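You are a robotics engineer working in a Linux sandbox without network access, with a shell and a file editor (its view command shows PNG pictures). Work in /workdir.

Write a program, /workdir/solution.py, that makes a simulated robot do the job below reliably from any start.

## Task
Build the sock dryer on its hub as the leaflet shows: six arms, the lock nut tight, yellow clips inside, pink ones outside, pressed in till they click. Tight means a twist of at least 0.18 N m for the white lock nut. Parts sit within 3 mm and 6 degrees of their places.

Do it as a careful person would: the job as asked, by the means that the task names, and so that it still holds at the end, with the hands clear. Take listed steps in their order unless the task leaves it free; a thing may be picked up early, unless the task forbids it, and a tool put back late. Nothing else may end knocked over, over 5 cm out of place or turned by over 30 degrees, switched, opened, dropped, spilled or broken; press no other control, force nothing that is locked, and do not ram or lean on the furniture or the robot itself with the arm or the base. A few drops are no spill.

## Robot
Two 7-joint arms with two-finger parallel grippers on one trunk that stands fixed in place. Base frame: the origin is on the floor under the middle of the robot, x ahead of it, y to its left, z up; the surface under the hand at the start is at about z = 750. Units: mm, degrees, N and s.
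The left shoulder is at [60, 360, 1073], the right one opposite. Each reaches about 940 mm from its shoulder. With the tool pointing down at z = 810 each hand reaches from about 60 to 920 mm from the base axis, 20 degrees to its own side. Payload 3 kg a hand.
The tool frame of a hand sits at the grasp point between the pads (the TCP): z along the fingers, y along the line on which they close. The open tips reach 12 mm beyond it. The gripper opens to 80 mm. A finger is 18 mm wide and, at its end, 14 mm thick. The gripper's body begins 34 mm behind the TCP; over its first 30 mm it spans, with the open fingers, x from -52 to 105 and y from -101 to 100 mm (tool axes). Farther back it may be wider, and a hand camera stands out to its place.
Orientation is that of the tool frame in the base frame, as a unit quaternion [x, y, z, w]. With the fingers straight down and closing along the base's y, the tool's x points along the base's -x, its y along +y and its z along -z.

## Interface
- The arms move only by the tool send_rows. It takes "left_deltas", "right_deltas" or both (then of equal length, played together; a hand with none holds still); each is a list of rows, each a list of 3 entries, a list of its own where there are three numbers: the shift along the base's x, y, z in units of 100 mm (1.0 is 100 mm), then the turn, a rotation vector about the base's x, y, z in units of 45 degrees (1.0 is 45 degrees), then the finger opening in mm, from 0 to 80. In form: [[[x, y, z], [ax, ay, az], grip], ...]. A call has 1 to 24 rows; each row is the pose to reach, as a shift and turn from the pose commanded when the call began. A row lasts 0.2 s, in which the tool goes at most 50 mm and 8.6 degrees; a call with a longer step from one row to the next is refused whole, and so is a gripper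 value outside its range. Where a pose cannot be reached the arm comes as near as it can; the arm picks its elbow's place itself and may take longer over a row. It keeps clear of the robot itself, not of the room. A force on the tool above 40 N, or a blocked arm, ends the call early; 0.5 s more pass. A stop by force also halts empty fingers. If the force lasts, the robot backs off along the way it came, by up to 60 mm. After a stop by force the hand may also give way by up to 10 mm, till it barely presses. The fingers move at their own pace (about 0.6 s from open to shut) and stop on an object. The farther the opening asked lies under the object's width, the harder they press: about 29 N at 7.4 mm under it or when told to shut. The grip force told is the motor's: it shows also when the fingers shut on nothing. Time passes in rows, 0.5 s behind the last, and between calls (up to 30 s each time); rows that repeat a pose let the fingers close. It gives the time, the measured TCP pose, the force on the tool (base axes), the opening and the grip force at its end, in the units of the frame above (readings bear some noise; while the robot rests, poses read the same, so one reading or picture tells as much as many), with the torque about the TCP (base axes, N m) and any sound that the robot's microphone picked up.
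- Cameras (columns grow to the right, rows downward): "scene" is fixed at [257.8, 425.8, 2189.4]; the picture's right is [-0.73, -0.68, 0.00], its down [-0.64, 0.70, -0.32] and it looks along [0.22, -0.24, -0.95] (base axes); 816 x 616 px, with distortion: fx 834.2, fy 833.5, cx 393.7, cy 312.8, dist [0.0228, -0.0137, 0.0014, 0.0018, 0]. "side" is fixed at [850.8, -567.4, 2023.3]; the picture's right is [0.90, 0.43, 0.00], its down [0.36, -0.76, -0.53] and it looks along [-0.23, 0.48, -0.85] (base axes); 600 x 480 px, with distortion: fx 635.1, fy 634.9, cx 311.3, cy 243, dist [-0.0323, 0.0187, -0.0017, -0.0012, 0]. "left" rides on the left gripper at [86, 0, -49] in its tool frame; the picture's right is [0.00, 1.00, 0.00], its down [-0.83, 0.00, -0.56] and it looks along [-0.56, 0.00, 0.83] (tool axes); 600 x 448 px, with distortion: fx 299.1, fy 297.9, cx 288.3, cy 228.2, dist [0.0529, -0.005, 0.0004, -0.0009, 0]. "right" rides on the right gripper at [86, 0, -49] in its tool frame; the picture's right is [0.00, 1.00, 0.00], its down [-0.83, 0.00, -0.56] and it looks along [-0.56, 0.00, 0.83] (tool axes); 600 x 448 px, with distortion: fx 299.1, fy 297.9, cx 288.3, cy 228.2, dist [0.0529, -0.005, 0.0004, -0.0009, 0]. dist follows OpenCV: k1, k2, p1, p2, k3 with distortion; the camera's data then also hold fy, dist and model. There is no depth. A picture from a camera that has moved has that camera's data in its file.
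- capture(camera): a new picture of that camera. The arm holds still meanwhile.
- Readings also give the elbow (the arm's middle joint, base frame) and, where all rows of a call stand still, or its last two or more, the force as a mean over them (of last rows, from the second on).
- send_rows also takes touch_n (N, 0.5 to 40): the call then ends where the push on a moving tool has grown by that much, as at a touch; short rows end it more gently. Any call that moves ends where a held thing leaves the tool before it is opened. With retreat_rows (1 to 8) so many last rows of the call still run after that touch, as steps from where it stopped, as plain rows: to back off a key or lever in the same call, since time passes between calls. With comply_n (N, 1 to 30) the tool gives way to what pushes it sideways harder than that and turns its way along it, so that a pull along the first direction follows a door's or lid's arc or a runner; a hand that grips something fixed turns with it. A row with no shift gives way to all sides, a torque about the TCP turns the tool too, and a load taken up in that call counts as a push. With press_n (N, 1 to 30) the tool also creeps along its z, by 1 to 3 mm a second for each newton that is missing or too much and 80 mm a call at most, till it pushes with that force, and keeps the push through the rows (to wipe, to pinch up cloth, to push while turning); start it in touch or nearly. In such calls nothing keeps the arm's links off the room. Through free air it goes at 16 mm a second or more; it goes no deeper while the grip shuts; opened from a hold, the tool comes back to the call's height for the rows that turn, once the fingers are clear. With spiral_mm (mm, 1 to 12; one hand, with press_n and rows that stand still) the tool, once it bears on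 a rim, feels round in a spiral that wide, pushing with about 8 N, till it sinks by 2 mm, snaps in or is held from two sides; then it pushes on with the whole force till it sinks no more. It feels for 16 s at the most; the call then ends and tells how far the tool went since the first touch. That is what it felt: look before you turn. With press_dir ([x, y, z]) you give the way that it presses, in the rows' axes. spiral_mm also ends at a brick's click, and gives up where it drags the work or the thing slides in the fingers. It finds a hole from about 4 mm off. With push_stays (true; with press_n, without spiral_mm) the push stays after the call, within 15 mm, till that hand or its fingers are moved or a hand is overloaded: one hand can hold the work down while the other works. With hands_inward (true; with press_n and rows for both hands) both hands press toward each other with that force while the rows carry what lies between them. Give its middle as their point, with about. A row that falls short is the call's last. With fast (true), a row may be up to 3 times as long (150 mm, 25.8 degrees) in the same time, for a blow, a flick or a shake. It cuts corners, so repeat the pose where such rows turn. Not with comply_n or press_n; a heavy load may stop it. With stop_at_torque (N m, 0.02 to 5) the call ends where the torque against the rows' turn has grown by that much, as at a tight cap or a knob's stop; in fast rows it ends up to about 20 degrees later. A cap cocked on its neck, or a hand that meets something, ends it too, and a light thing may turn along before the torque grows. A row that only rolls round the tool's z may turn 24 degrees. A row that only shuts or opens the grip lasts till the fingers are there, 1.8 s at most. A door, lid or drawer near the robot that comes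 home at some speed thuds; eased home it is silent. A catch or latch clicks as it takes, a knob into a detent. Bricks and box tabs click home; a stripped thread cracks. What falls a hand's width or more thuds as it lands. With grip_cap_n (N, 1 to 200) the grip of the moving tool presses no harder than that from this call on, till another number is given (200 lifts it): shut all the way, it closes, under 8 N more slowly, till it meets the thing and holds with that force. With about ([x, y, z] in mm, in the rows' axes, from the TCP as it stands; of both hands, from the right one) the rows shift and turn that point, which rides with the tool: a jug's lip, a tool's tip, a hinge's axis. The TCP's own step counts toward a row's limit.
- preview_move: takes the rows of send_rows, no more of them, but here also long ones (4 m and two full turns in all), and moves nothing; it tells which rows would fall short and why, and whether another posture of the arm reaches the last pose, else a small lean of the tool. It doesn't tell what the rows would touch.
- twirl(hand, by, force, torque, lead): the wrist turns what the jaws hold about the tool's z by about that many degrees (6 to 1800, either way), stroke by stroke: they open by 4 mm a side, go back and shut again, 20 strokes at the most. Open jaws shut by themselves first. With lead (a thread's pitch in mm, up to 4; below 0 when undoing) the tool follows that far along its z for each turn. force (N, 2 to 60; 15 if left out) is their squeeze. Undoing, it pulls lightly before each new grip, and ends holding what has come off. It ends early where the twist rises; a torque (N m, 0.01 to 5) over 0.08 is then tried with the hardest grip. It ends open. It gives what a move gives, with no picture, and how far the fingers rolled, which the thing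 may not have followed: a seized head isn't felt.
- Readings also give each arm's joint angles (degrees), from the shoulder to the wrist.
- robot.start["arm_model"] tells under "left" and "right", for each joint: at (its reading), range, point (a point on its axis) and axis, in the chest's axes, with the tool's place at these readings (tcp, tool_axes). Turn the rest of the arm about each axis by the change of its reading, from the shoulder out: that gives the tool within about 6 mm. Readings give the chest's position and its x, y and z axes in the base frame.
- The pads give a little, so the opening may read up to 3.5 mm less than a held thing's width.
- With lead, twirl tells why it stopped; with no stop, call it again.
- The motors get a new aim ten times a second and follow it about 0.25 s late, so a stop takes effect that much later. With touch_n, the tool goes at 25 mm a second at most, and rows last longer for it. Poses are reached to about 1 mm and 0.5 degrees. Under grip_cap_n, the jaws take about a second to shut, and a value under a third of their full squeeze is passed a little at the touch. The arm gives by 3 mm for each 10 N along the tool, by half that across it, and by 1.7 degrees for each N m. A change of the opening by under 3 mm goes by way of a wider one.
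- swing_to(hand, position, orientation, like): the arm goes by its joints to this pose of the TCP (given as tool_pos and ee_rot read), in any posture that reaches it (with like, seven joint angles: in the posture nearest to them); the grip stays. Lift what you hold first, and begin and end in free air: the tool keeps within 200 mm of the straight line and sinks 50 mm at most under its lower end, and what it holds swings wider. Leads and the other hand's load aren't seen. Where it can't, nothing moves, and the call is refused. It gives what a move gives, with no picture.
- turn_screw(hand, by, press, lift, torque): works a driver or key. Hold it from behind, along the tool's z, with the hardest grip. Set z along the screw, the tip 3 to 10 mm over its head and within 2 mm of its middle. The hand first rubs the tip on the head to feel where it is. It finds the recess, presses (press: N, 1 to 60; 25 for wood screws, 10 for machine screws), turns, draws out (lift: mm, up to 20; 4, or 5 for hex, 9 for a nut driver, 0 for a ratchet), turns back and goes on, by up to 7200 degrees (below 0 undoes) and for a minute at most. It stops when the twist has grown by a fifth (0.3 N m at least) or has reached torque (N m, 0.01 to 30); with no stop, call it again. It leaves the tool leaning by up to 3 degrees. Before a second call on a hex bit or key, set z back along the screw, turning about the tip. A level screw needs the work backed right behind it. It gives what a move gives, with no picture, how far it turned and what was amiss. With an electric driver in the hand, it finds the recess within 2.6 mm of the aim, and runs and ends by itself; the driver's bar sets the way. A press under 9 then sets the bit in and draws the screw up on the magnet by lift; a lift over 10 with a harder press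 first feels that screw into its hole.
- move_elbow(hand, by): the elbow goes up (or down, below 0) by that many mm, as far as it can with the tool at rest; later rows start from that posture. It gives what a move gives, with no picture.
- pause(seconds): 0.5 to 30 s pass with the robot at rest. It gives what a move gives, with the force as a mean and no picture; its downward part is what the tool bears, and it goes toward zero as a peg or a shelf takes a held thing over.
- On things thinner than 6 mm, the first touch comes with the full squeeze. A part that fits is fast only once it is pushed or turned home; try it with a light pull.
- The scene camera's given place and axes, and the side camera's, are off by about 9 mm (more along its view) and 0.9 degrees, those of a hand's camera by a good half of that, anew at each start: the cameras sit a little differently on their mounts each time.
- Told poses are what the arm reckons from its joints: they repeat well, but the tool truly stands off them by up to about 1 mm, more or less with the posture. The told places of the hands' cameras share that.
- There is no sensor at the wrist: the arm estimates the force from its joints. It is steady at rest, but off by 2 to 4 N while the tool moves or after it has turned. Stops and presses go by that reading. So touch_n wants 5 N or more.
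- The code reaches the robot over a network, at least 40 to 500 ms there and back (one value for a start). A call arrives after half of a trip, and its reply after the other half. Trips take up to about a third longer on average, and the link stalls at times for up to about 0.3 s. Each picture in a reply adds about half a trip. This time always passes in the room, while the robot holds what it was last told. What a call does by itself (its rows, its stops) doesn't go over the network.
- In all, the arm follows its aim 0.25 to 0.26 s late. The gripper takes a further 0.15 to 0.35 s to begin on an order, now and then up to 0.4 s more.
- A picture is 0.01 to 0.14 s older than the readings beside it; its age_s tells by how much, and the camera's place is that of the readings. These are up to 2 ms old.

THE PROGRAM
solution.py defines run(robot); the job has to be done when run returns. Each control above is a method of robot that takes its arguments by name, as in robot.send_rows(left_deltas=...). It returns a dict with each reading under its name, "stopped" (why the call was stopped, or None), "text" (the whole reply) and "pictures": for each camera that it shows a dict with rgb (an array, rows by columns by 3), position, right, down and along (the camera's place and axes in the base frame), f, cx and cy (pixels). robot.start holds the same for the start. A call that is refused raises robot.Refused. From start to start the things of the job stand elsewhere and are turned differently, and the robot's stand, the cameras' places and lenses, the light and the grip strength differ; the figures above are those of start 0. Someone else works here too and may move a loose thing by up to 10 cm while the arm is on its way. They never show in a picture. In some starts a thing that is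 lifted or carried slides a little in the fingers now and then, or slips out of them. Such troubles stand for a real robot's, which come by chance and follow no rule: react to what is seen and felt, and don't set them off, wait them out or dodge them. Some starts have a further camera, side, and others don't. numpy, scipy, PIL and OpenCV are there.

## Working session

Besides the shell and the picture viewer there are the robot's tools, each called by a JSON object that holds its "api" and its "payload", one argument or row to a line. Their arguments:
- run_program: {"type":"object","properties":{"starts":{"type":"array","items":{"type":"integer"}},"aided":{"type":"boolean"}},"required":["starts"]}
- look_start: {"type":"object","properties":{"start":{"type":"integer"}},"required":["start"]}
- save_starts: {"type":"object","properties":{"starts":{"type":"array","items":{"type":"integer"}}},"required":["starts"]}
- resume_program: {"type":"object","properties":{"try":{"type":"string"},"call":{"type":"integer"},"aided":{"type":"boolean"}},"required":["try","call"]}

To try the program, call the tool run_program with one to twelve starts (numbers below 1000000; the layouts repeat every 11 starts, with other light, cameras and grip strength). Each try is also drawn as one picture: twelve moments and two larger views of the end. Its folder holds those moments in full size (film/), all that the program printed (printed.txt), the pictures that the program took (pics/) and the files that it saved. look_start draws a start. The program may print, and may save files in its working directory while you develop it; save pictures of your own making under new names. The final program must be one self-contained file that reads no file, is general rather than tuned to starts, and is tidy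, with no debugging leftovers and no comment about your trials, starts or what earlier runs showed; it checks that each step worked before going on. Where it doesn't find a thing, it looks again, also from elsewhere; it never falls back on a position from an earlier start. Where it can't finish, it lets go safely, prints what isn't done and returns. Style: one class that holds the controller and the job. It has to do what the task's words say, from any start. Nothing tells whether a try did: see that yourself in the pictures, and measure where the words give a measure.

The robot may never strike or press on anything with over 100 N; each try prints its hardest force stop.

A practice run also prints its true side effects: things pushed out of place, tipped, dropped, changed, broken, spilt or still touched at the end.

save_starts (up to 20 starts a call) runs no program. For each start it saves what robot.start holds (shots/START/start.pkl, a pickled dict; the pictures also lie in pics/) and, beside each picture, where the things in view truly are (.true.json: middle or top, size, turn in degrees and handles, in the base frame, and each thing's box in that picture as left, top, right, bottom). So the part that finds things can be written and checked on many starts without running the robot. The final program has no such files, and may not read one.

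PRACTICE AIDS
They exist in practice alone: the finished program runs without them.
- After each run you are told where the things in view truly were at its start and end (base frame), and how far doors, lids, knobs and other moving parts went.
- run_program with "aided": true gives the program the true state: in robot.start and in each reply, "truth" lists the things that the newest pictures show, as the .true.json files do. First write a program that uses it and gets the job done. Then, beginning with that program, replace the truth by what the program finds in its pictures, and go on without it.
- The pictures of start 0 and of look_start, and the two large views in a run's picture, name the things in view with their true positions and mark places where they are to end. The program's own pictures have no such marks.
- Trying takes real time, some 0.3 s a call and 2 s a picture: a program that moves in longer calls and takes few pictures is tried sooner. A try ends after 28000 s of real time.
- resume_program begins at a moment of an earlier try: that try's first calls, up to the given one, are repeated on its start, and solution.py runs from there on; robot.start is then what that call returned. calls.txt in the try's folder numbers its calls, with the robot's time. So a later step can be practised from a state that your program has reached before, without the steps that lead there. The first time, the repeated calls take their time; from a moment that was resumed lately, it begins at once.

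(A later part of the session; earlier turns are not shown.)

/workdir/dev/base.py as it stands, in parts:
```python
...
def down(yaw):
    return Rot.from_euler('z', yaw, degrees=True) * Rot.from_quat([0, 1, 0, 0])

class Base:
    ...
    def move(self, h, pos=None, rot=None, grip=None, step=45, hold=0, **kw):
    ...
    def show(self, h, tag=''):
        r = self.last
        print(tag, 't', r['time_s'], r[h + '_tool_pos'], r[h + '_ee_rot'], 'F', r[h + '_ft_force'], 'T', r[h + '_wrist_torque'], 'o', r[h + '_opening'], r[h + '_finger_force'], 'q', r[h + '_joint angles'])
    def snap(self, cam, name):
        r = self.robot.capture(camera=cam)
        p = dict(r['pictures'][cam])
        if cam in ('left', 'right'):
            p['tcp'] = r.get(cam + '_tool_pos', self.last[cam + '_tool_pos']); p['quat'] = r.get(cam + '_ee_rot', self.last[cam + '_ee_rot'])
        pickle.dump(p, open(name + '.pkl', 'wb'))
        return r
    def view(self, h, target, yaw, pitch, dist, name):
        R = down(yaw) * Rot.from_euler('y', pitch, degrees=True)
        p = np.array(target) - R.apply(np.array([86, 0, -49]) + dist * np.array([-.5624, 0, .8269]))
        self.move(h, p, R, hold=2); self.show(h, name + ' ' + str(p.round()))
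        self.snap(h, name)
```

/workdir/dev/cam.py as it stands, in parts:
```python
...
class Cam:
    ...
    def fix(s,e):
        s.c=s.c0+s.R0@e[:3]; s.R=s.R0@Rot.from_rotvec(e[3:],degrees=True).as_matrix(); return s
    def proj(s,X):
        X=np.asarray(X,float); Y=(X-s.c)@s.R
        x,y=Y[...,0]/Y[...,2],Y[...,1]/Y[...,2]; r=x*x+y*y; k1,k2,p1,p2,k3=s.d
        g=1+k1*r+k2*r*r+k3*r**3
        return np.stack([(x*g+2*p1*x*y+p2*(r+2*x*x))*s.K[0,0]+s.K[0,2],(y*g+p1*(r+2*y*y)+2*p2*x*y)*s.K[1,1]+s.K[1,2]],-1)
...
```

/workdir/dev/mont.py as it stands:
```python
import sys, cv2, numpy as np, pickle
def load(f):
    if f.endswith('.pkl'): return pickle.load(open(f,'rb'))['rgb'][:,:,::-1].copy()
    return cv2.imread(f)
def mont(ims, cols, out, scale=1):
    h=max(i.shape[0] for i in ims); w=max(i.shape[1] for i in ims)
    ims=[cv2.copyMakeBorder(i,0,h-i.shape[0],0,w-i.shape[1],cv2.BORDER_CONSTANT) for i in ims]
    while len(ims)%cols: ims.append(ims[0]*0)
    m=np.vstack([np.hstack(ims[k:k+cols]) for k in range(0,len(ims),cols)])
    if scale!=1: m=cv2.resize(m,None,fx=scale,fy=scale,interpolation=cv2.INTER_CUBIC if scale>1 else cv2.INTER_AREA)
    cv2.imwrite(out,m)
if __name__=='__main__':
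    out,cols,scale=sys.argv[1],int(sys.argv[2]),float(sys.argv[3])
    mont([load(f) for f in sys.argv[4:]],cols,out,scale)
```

View /workdir/v/a.png

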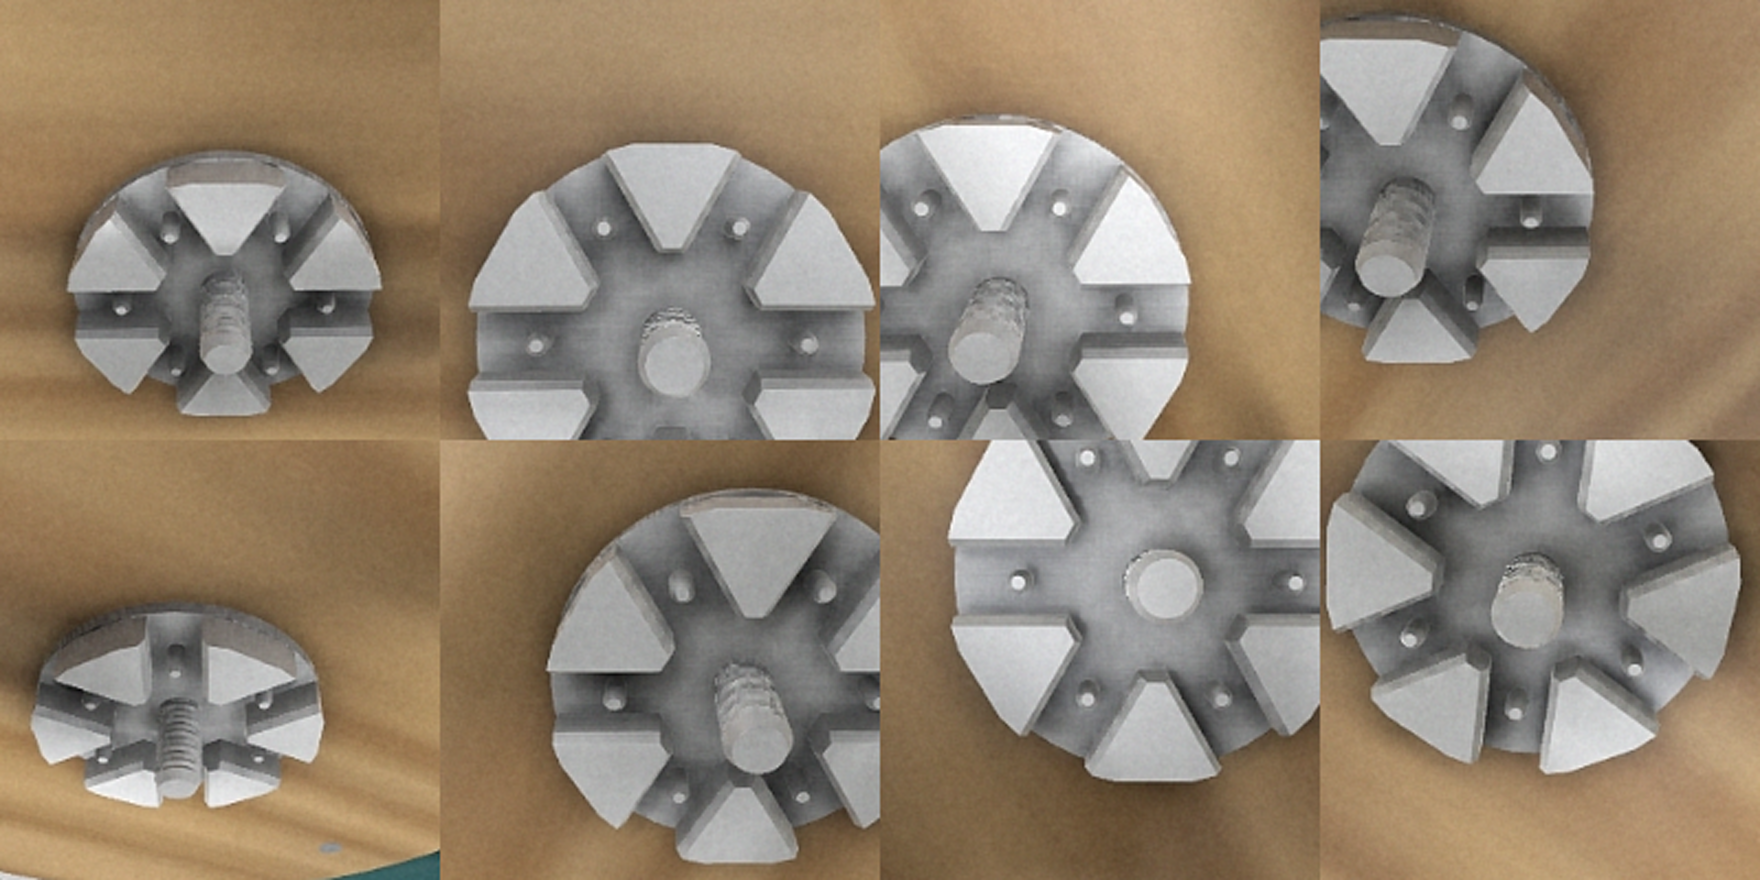

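View /workdir/v/b.png

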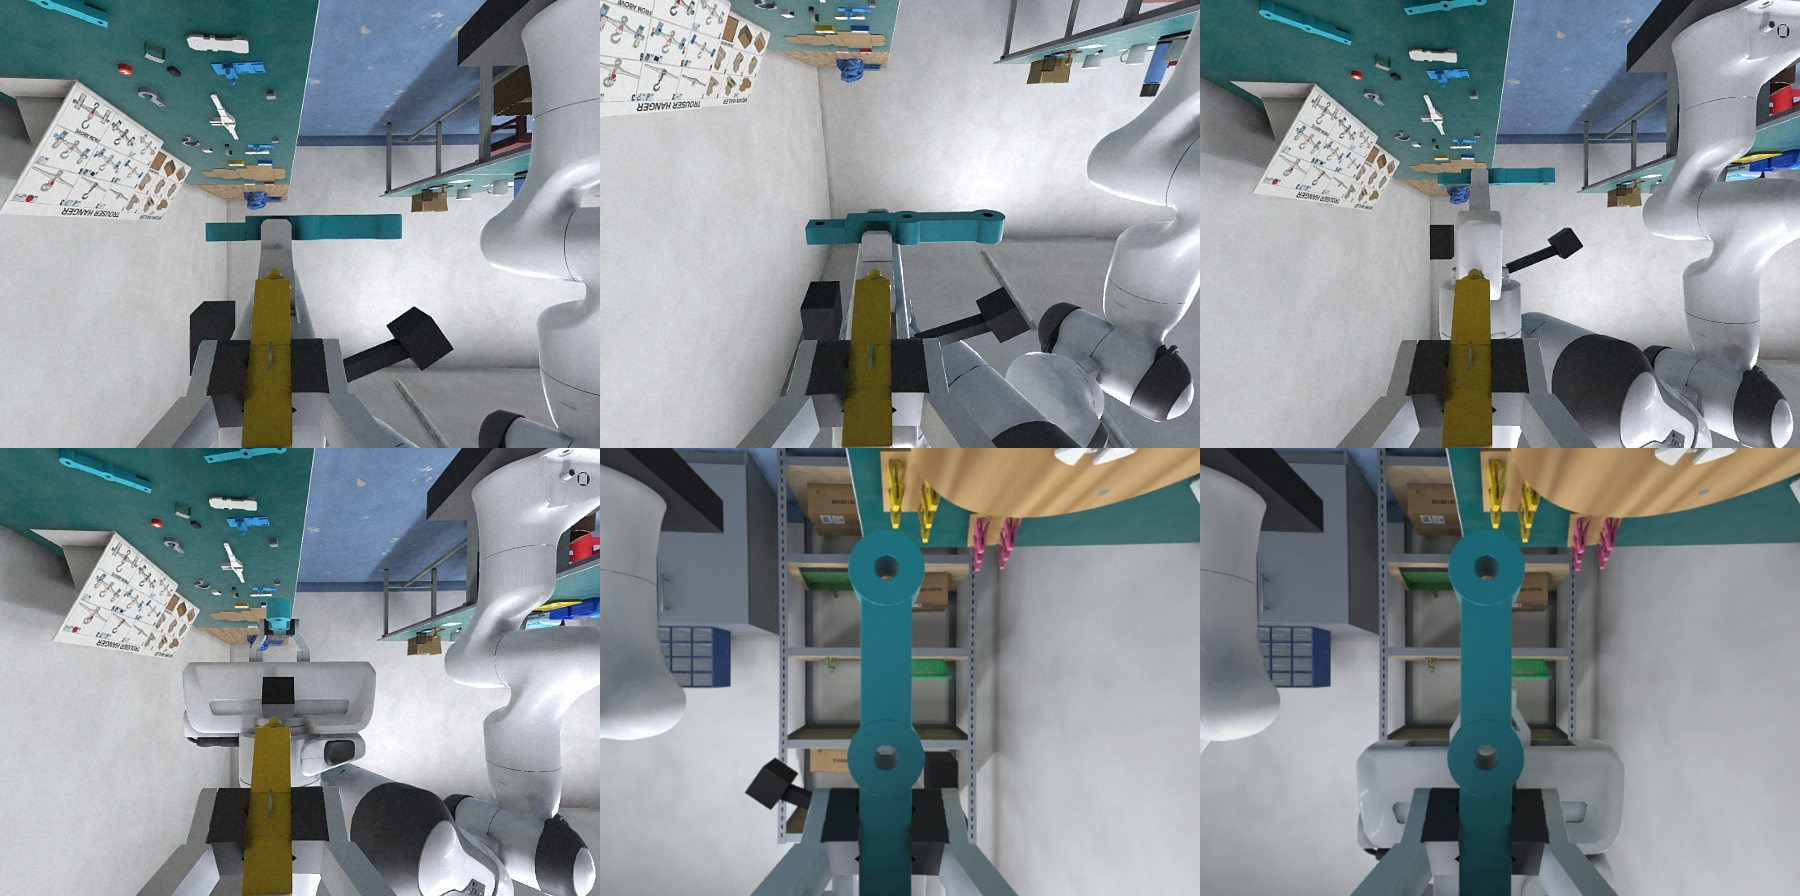

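View /workdir/v/c.png

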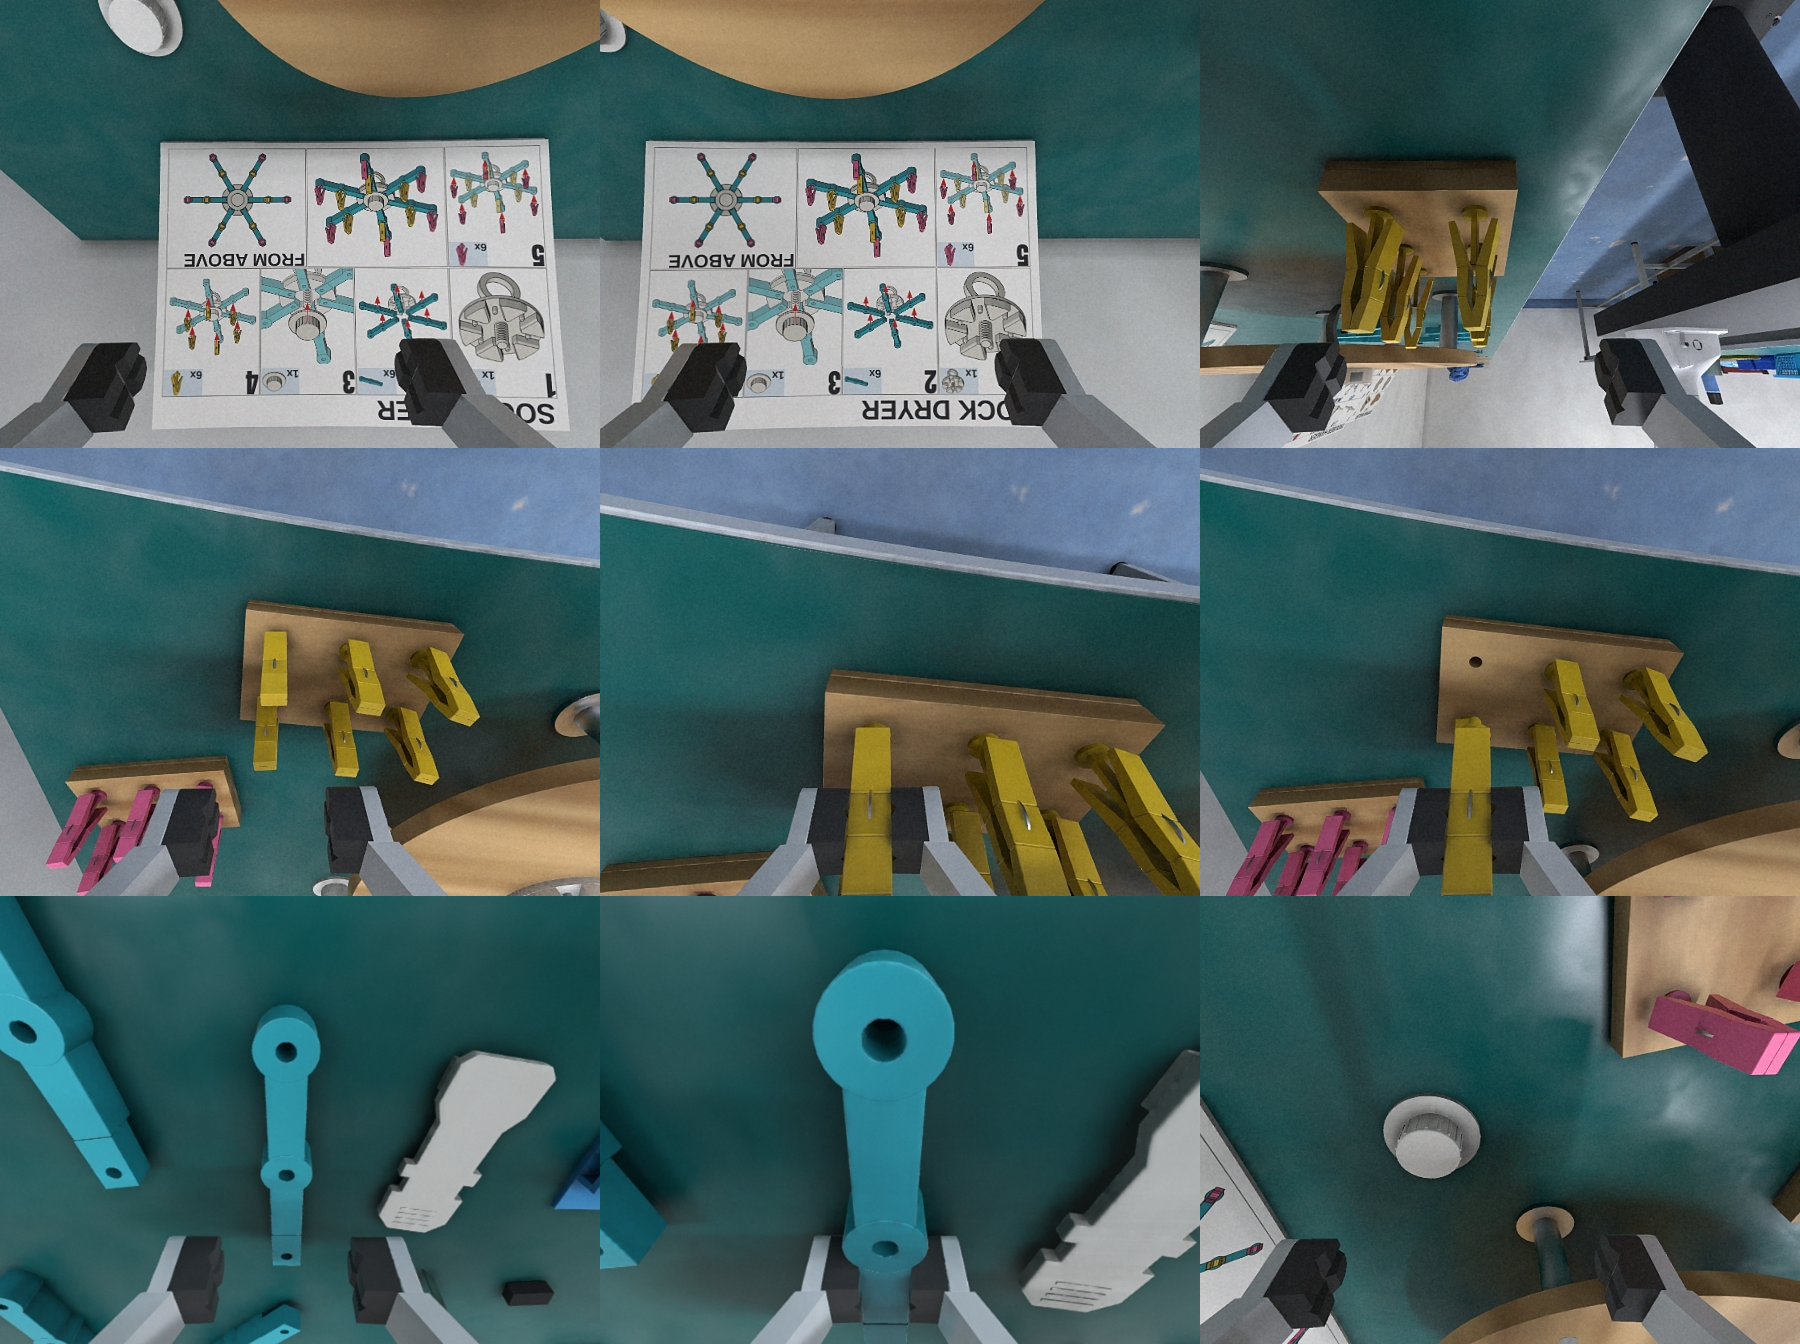

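```bash
cd /workdir; cat > dev/ba0.py <<'EOF'
import sys; sys.path.insert(0,'dev')
from cam import *
from scipy.optimize import least_squares
from scipy.ndimage import map_coordinates, gaussian_filter
R='runs/004_start3/'
cams=[Cam(R+'hub%d.pkl'%k) for k in range(8)]
def px(k,x,y): return np.array([(x-440*(k%4)+.5)/2.2-.5+188,(y-440*(k//4)+.5)/2.2-.5+128])
# pin tips (index by angle 30+60i), stud top = 6
obs={0:{3:(170,235),2:(281,234),4:(121,309),1:(327,308),5:(176,371),0:(272,370),6:(226,357)},
1:{3:(603,228),2:(740,227),4:(536,345),1:(808,344),6:(674,367)},
2:{4:(921,208),3:(1059,208),2:(1127,317),0:(935,421),6:(981,356)},
3:{4:(1461,121),3:(1531,220),2:(1473,305),1:(1354,306),6:(1387,274)},
4:{3:(175,673),4:(90,705),2:(264,703),5:(103,759),1:(259,758)},
6:{0:(1087,457),5:(1231,457),1:(1018,581),4:(1296,582),2:(1087,699),3:(1222,699),6:(1168,585)}}
def pts(x):
    a=np.radians(x[3]+30+60*np.arange(6))
    return np.vstack([np.c_[x[0]+x[4]*np.cos(a),x[1]+x[4]*np.sin(a),np.full(6,x[2])],[x[0],x[1],x[2]+x[5]]])
def res(x):
    P=pts(x); r=[]
    for k,o in obs.items():
        cams[k].fix(x[6:])
        for i,uv in o.items(): r+=list(cams[k].proj(P[i])-px(k,*uv))
    return np.r_[r,x[6:9]/5*.3,x[9:]/.5*.3]
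s=least_squares(res,np.r_[660,-108,836,0,28,20,np.zeros(6)],loss='soft_l1')
print(s.x.round(2),np.abs(s.fun).mean()); print(s.fun.round(1))
e=s.x[6:]
def rect(c,ctr,z,half,res=.1):
    g=np.arange(-half,half,res); X,Y=np.meshgrid(g,-g)
    uv=c.proj(np.dstack([X+ctr[0],Y+ctr[1],np.full_like(X,z)])).astype(np.float32)
    return cv2.remap(c.rgb[:,:,::-1].copy(),uv[...,0],uv[...,1],cv2.INTER_CUBIC)
for c in cams:
    T=Rot.from_quat(c.p['quat']); print((c.c0-c.p['tcp']-T.apply([86,0,-48.6])).round(2))
EOF
python3 dev/ba0.py
```

```text
[ 6.6996e+02 -9.9030e+01  8.3984e+02  4.2000e-01  2.9340e+01  1.9310e+01
  3.4000e+00 -1.7900e+00  2.0300e+00  3.0000e-02  1.0800e+00  4.4000e-01] 6.628926138690372
[ -0.6   1.3  -0.6   0.9   0.2   0.8  -0.   -0.5   0.3   0.4   0.1  -0.
   0.2   0.7   0.    0.6  -1.    0.3   0.2   0.9  -0.7  -0.5   0.6  -1.1
   0.2   0.4  -0.   -0.4  -0.1  -0.6   1.    0.2   0.9   0.3  -0.9  -0.5
  -0.1  -0.1   0.1  -0.6   0.7  -0.2   0.4  -0.   -0.1  -0.5   0.   -0.
  -0.1  -0.1   0.1   0.1   0.   -0.4  62.9  -0.   27.2  55.7  29.8 -56.
 -34.7  51.8 -32.2 -53.1 -61.6  -0.7  -1.7   0.1   0.2  -0.1   0.1   0.
   0.6   0.3]
[-1.1   0.82 -0.43]
[-0.68  0.75 -0.23]
[-0.66  1.06 -0.48]
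[-1.05  1.05 -0.01]
[-1.25  1.53 -0.29]
[-0.87  0.92 -0.43]
[-1.06  0.85 -0.27]
[-1.11  0.36 -0.28]
```

```bash
cd /workdir; sed -i 's/^6:{0:(1087,457),5:(1231,457),1:(1018,581),4:(1296,582),2:(1087,699),3:(1222,699)/6:{1:(1087,457),0:(1231,457),2:(1018,581),5:(1296,582),3:(1087,699),4:(1222,699)/' dev/ba0.py; sed -i '/^for c in cams:$/,$d' dev/ba0.py; sed -i 's/; print(s.fun.round(1))//' dev/ba0.py; cat > dev/m1.py <<'EOF'
exec(open('dev/ba0.py').read())
np.set_printoptions(suppress=True)
from mont import mont
def plane(c,O,U,V,hu,hv,res=.1,grid=5):
    X,Y=np.meshgrid(np.arange(hu[0],hu[1],res),np.arange(hv[1],hv[0],-res))
    uv=c.proj(np.array(O)+X[...,None]*np.array(U)+Y[...,None]*np.array(V)).astype(np.float32)
    im=cv2.remap(c.rgb[:,:,::-1].copy(),uv[...,0],uv[...,1],cv2.INTER_CUBIC)
    ov=im.copy()
    for g in np.arange(np.ceil(hu[0]/grid)*grid,hu[1],grid):
        x=int(round((g-hu[0])/res)); cv2.line(ov,(x,0),(x,9999),(0,0,255) if g%(2*grid)==0 else (0,255,255),1)
    for g in np.arange(np.ceil(hv[0]/grid)*grid,hv[1],grid):
        y=int(round((hv[1]-g)/res)); cv2.line(ov,(0,y),(9999,y),(0,0,255) if g%(2*grid)==0 else (0,255,255),1)
    im=cv2.addWeighted(im,.7,ov,.3,0)
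    for g in np.arange(np.ceil(hu[0]/grid/2)*grid*2,hu[1],2*grid): cv2.putText(im,'%d'%g,(int((g-hu[0])/res)+1,12),0,.4,(0,0,255))
    for g in np.arange(np.ceil(hv[0]/grid/2)*grid*2,hv[1],2*grid): cv2.putText(im,'%d'%g,(0,int((hv[1]-g)/res)-1),0,.4,(0,0,255))
    return im
x=s.x
if __name__=='__main__':
    H=x[:3]
    c=lambda k:cams[k].fix(e)
    print('wedge corner',tri([(c(1),px(1,609,152)),(c(0),px(0,168,190)),(c(5),px(5,836,513))])-H)
    print('wedge tip',tri([(c(1),px(1,671,247)),(c(0),px(0,225,253))])-H)
    a=plane(c(6),H,[1,0,0],[0,1,0],(-45,45),(-45,45))
    b=plane(c(1),H,[1,0,0],[0,1,0],(-45,45),(-45,45))
    mont([a,b],2,'v/a.png')
    h=Cam(R+'held0.pkl').fix(e); h1=Cam(R+'hand0.pkl').fix(e); h2=Cam(R+'hand1.pkl').fix(e)
    a=plane(h,[500,103,1050],[-1,0,0],[0,0,1],(-60,100),(-30,30),.1)
    b=plane(h1,[500,100,1050],[-1,0,0],[0,0,1],(-100,140),(-30,170),.3,10)
    d=plane(h2,[500,100,1050],[-1,0,0],[0,0,1],(-120,120),(-30,170),.3,10)
    cv2.imwrite('v/b.png',np.vstack([a,np.hstack([b,d])]))
EOF
python3 dev/m1.py
```

```text
[ 6.6994e+02 -9.9300e+01  8.4086e+02 -2.0000e-02  2.9240e+01  1.8680e+01
  3.5100e+00 -3.2700e+00  2.9400e+00 -6.4000e-01  9.5000e-01  2.6000e-01] 0.2981935367532147
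wedge corner [-34.29576093   6.22468959  16.99780056]
wedge tip [-21.34232335  -0.10032323   1.53627038]
```

View /workdir/v/a.png

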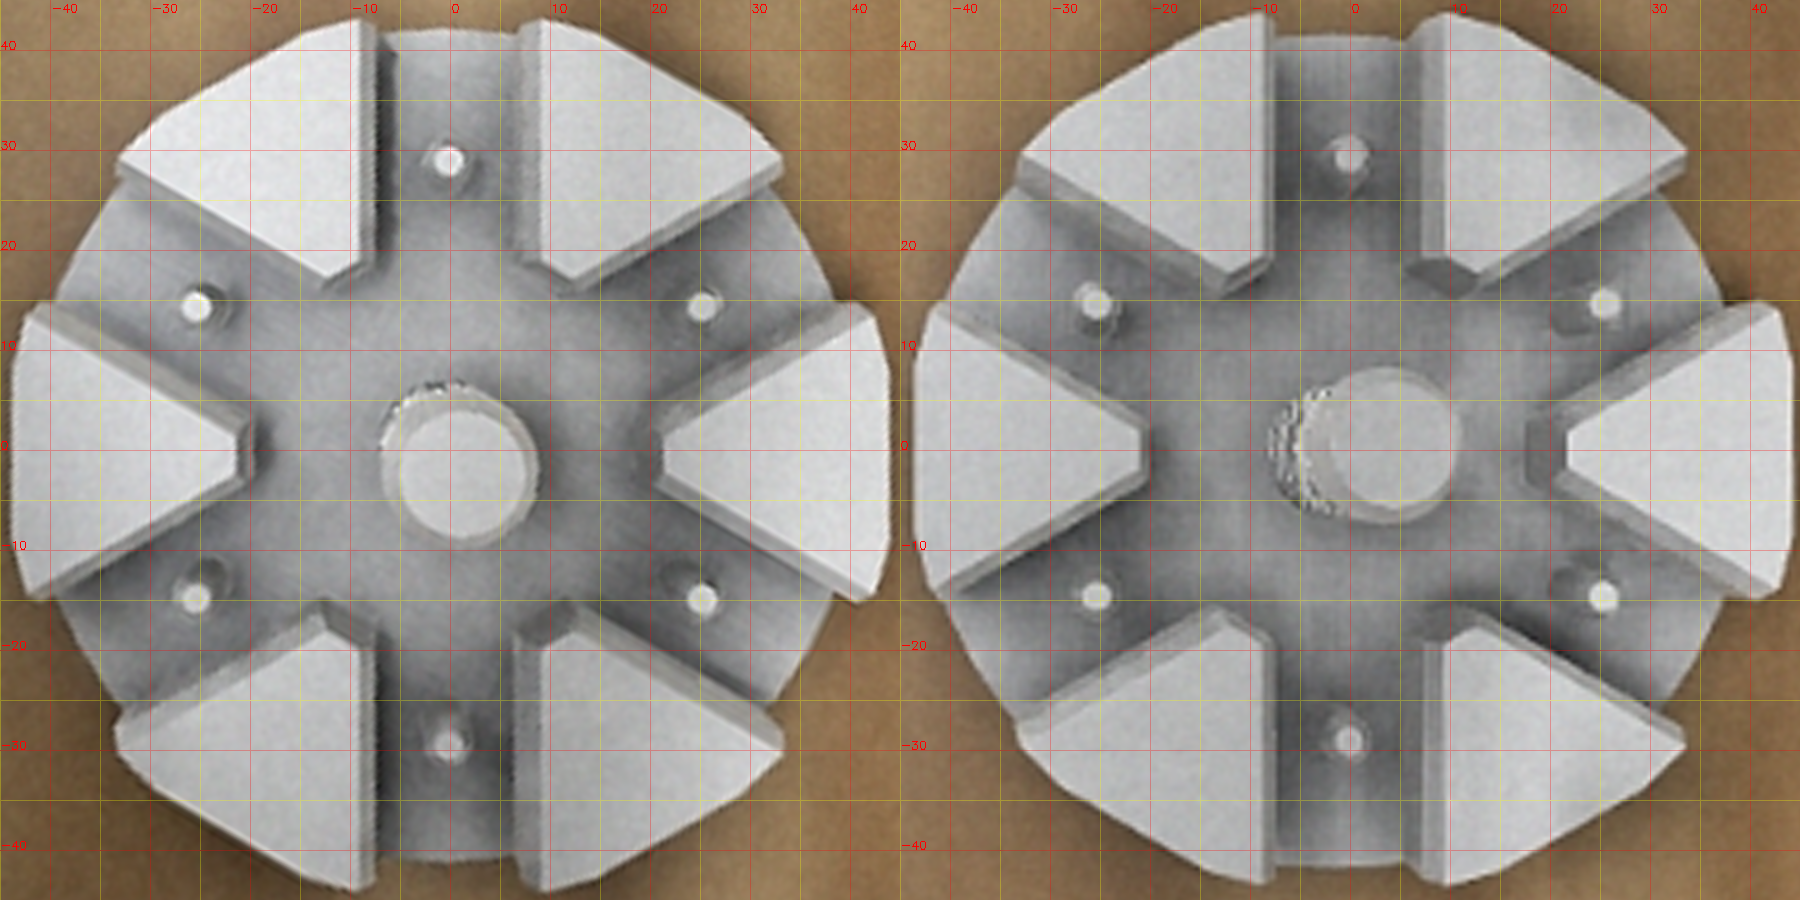

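View /workdir/v/b.png

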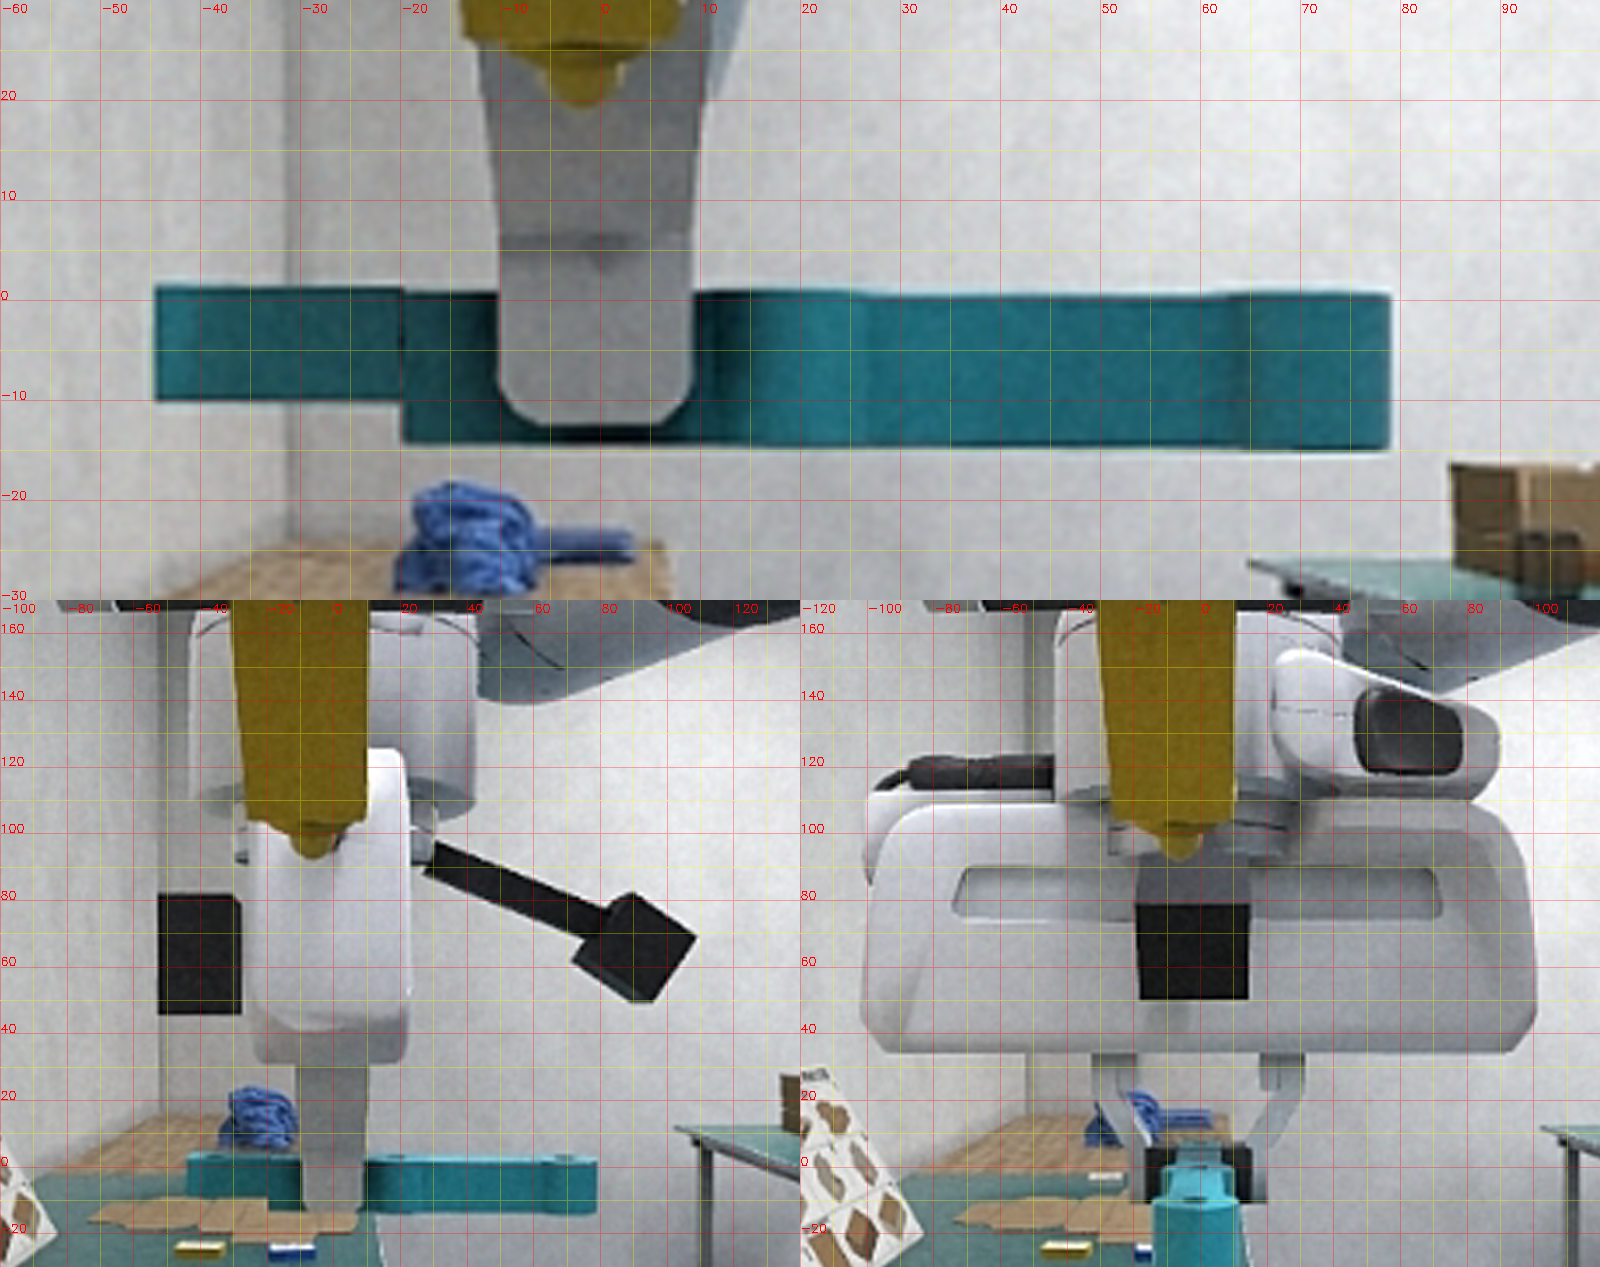

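```bash
cd /workdir; cat > dev/m2.py <<'EOF'
__name__='x'
exec(open('dev/m1.py').read())
C=lambda n:Cam(R+n+'.pkl').fix(e)
u=np.array([np.cos(np.radians(8)),np.sin(np.radians(8)),0]); v=np.array([-u[1],u[0],0])
a=plane(C('clip2'),np.array([509,-339,757])-6*v,u,[0,0,1],(-20,20),(-10,70),.1)
b=plane(C('clip3'),np.array([509,-339,757])-0*v,u,[0,0,1],(-20,20),(-10,70),.1)
n0,n1=C('nut0'),C('nut1')
def blob(c,seed):
    g=c.rgb.min(2); m=(g>90).astype(np.uint8); n,l,st,ce=cv2.connectedComponentsWithStats(m); return l==l[seed[1],seed[0]]
print(n0.at((231.5,238),753), n1.proj(n0.at((231.5,238),753)))
N=n0.at((231.5,238),753)
c=plane(n0,N,[1,0,0],[0,1,0],(-40,40),(-40,40),.2)
d=plane(n1,N,[1,0,0],[0,1,0],(-40,40),(-40,40),.2)
f=plane(C('clip1'),[508,-294,820],[1,0,0],[0,1,0],(-20,20),(-20,20),.1)
g=plane(C('clip7'),[509,-339,768],[1,0,0],[0,1,0],(-40,120),(-40,120),.4,10)
top=np.hstack([a,b,np.vstack([c,d]),np.vstack([f,g])])
h=plane(C('held1'),[500,110,1035.5],[-1,0,0],[0,1,0],(-60,100),(-15,15),.1)
cv2.imwrite('v/a.png',np.vstack([top,h]))
l0,l1=C('leaf0'),C('leaf1')
for p,q in [((160,142),(46,141)),((548,139),(434,140)),((152,428),(28,430))]:
    print(tri([(l0,p),(l1,q)]).round())
# disc rim
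from scipy.optimize import least_squares
O=[]
for n in ['leaf0','leaf1','hub0','hub4','hub2','hub3']:
    c=C(n); r=c.rgb.astype(float); m=(cv2.GaussianBlur((r[...,0]-r[...,1])/(r.sum(2)+1),(0,0),1)>0.02).astype(np.uint8)
    cs=max(cv2.findContours(m,cv2.RETR_EXTERNAL,cv2.CHAIN_APPROX_NONE)[0],key=cv2.contourArea)[:,0].astype(float)
    P=c.at(cs,826); dd=P[:,:2]-x[:2]; k=(abs(np.linalg.norm(dd,axis=1)-150)<12)&(((P-c.c)[:,:2]*dd).sum(1)>0)&(cs.min(1)>2)&(cs[:,0]<597)&(cs[:,1]<330)
    if k.any(): O.append((c,cs[k]))
s2=least_squares(lambda y:np.concatenate([np.linalg.norm(c.at(u,y[2])[:,:2]-y[:2],axis=1)-y[3] for c,u in O]),[670,-99,826,150],loss='cauchy')
print('disc',s2.x)
EOF
python3 dev/m2.py
```

```text
[ 6.6994e+02 -9.9300e+01  8.4086e+02 -2.0000e-02  2.9240e+01  1.8680e+01
  3.5100e+00 -3.2700e+00  2.9400e+00 -6.4000e-01  9.5000e-01  2.6000e-01] 0.2981935367532147
[ 810.54533031 -294.22280892  753.        ] [226.78862849 246.55470908]
[ 933. -324.  752.]
[927.  99. 758.]
[1074. -320. 1015.]
disc [669.81793805 -98.92507358 828.09644268 156.97007973]
```

View /workdir/v/a.png

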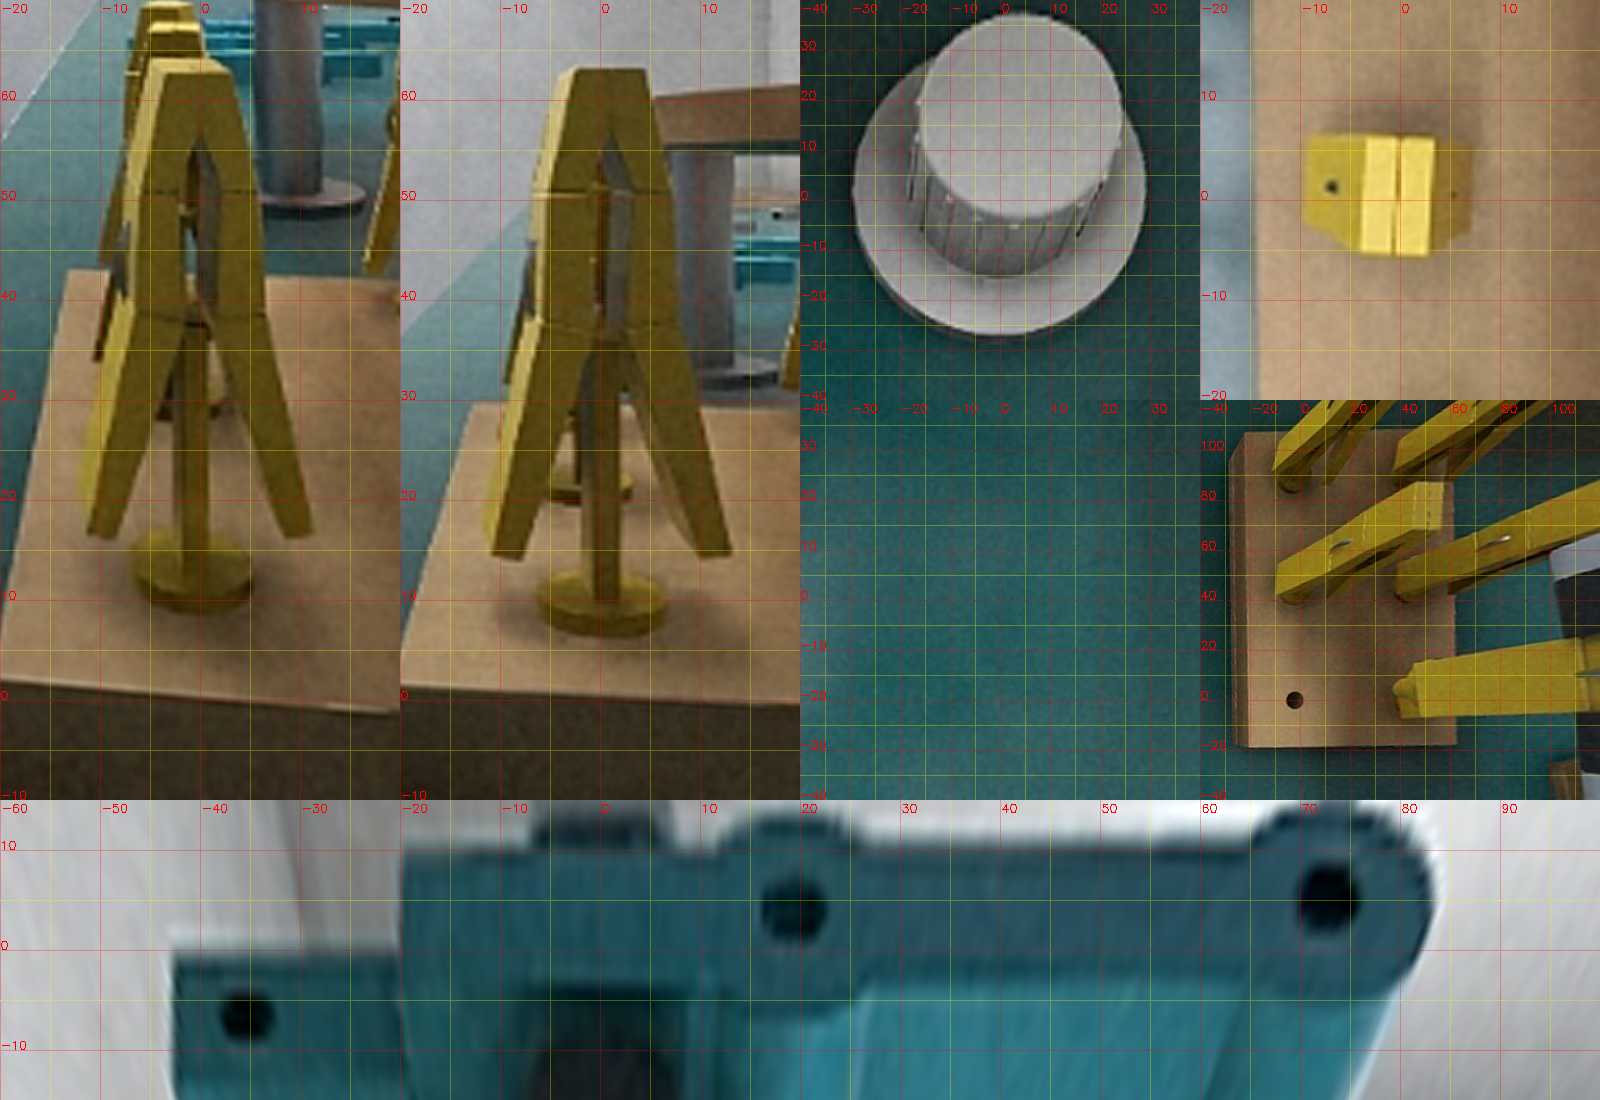

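```bash
cd /workdir; R=runs/004_start3; ls $R/film; python3 -c "
import sys,glob; sys.path.insert(0,'dev')
from mont import *
f=sorted(glob.glob('$R/film/*'))
print(load(f[0]).shape)
mont([load('$R/nut1.pkl'),cv2.resize(load(f[0]),(600,448)),cv2.resize(load(f[-1]),(600,448))],3,'v/a.png',.8)
"
```

```text
00_0s.png
01_13s.png
02_20s.png
03_33s.png
04_45s.png
05_59s.png
06_65s.png
07_78s.png
08_90s.png
09_102s.png
10_108s.png
11_115s.png
(400, 640, 3)
```

View /workdir/v/a.png

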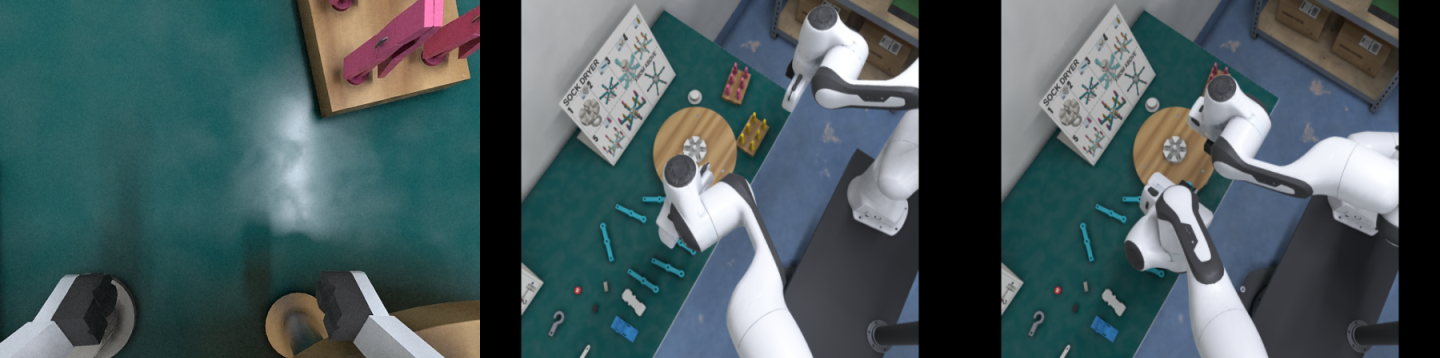

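```bash
cd /workdir; cat dev/base.py > solution.py; cat >> solution.py <<'EOF'

def u(a): return np.array([np.cos(np.radians(a)), np.sin(np.radians(a)), 0])
def Z(p, z): return np.array([p[0], p[1], z], float)
def extra(r):
    skip = ('left_', 'right_', 'chest', 'time_s', 'left joints', 'right joints')
    print('    >>', r['stopped'], [l for l in r['text'].split('\n') if not l.startswith(skip)], [k for k in r if not k.startswith(skip) and k not in ('text','stopped','truth','pictures')])
def run(robot):
    b = Base(robot)
    b.move('right', [450, -450, 1050])
    H = np.array([670.3, -99.7, 840])
    b.move('left', [600, -50, 1000])
    k = 0
    for yaw, pitch, d in [(-35, 0, 180), (-35, 15, 220), (40, 0, 170), (-110, 0, 170), (-200, 25, 170), (-35, -15, 200)]:
        b.view('left', H, yaw, pitch, d, 'hub%d' % k); k += 1
    for n, (A, yaw, tyaw, slot, pyaw, off) in enumerate([([602, 328, 758], -175, 5, 150, -30, 0), ([552, 248, 758], -167, -167, 90, 90 - 360 + 0, 0), ([556, 161, 758], -176, 4, 210, 30, 1.3)]):
        if n == 1: tyaw, pyaw, slot = -167, -30, -30
        g = np.array(A) - 19 * u(yaw)
        b.move('left', Z(g, 930), down((tyaw - 30) / 2)); b.move('left', Z(g, 860), down(tyaw), grip=34, hold=2); b.snap('left', 'arm%d_0' % n)
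        b.move('left', Z(g, 810), hold=2); b.snap('left', 'arm%d_1' % n)
        b.move('left', Z(g, 765), step=20, hold=1)
        b.move('left', grip=0); b.show('left', 'grasp')
        b.move('left', Z(g, 900))
        p = H + 65 * u(slot) + off * (u(slot) + u(slot + 90))
        b.move('left', Z(p, 900), down(pyaw))
        b.move('left', Z(p, 862), hold=2); b.show('left', 'over %s' % p); b.snap('left', 'arm%d_2' % n)
        extra(b.move('left', Z(p, 839), step=4, touch_n=10)); b.show('left', 'in'); b.snap('left', 'arm%d_3' % n)
        b.move('left', grip=30, hold=1)
        b.move('left', Z(p, 910), hold=2); r = b.snap('left', 'arm%d_4' % n)
    b.move('left', [450, 450, 1050], down(0))
    b.move('right', [750, -250, 950], down(0), hold=2); b.snap('right', 'nut0')
    b.move('right', [800, -280, 870], down(0), hold=2); b.snap('right', 'nut1')
    b.move('right', [750, -250, 950], down(0))
    for n, (C, yaw, r, off) in enumerate([([509, -339, 0], 8, 84, 0), ([508, -294, 0], -3, 136.5, 1.5)]):
        b.move('right', Z(C, 950), down(yaw), grip=26); b.move('right', Z(C, 840), hold=1); b.snap('right', 'clip%d_0' % n)
        b.move('right', Z(C, 806), step=15, hold=1)
        b.move('right', grip=0); b.show('right', 'grasp')
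        b.move('right', Z(C, 930))
        p = H + r * u(210) + off * u(300)
        b.move('right', Z(p, 930), down(30))
        b.move('right', Z(p, 899), hold=2); b.show('right', 'over %s' % p); b.snap('right', 'clip%d_1' % n)
        for z in (892, 890, 888, 886, 884, 882, 880, 878, 876):
            extra(b.move('right', Z(p, z), step=2)); b.show('right', 'z%d' % z)
            if b.last['right_ft_force'][2] > 33: break
        b.snap('right', 'clip%d_2' % n)
        b.move('right', Z(p, 885)); b.show('right', 'relax')
        b.move('right', Z(p, 887)); b.show('right', 'pull')
        b.move('right', grip=26, hold=1)
        b.move('right', Z(p, 950), hold=1); b.snap('right', 'clip%d_3' % n)
        b.move('right', Z(p, 980))
EOF
```

```text
(no output)
```

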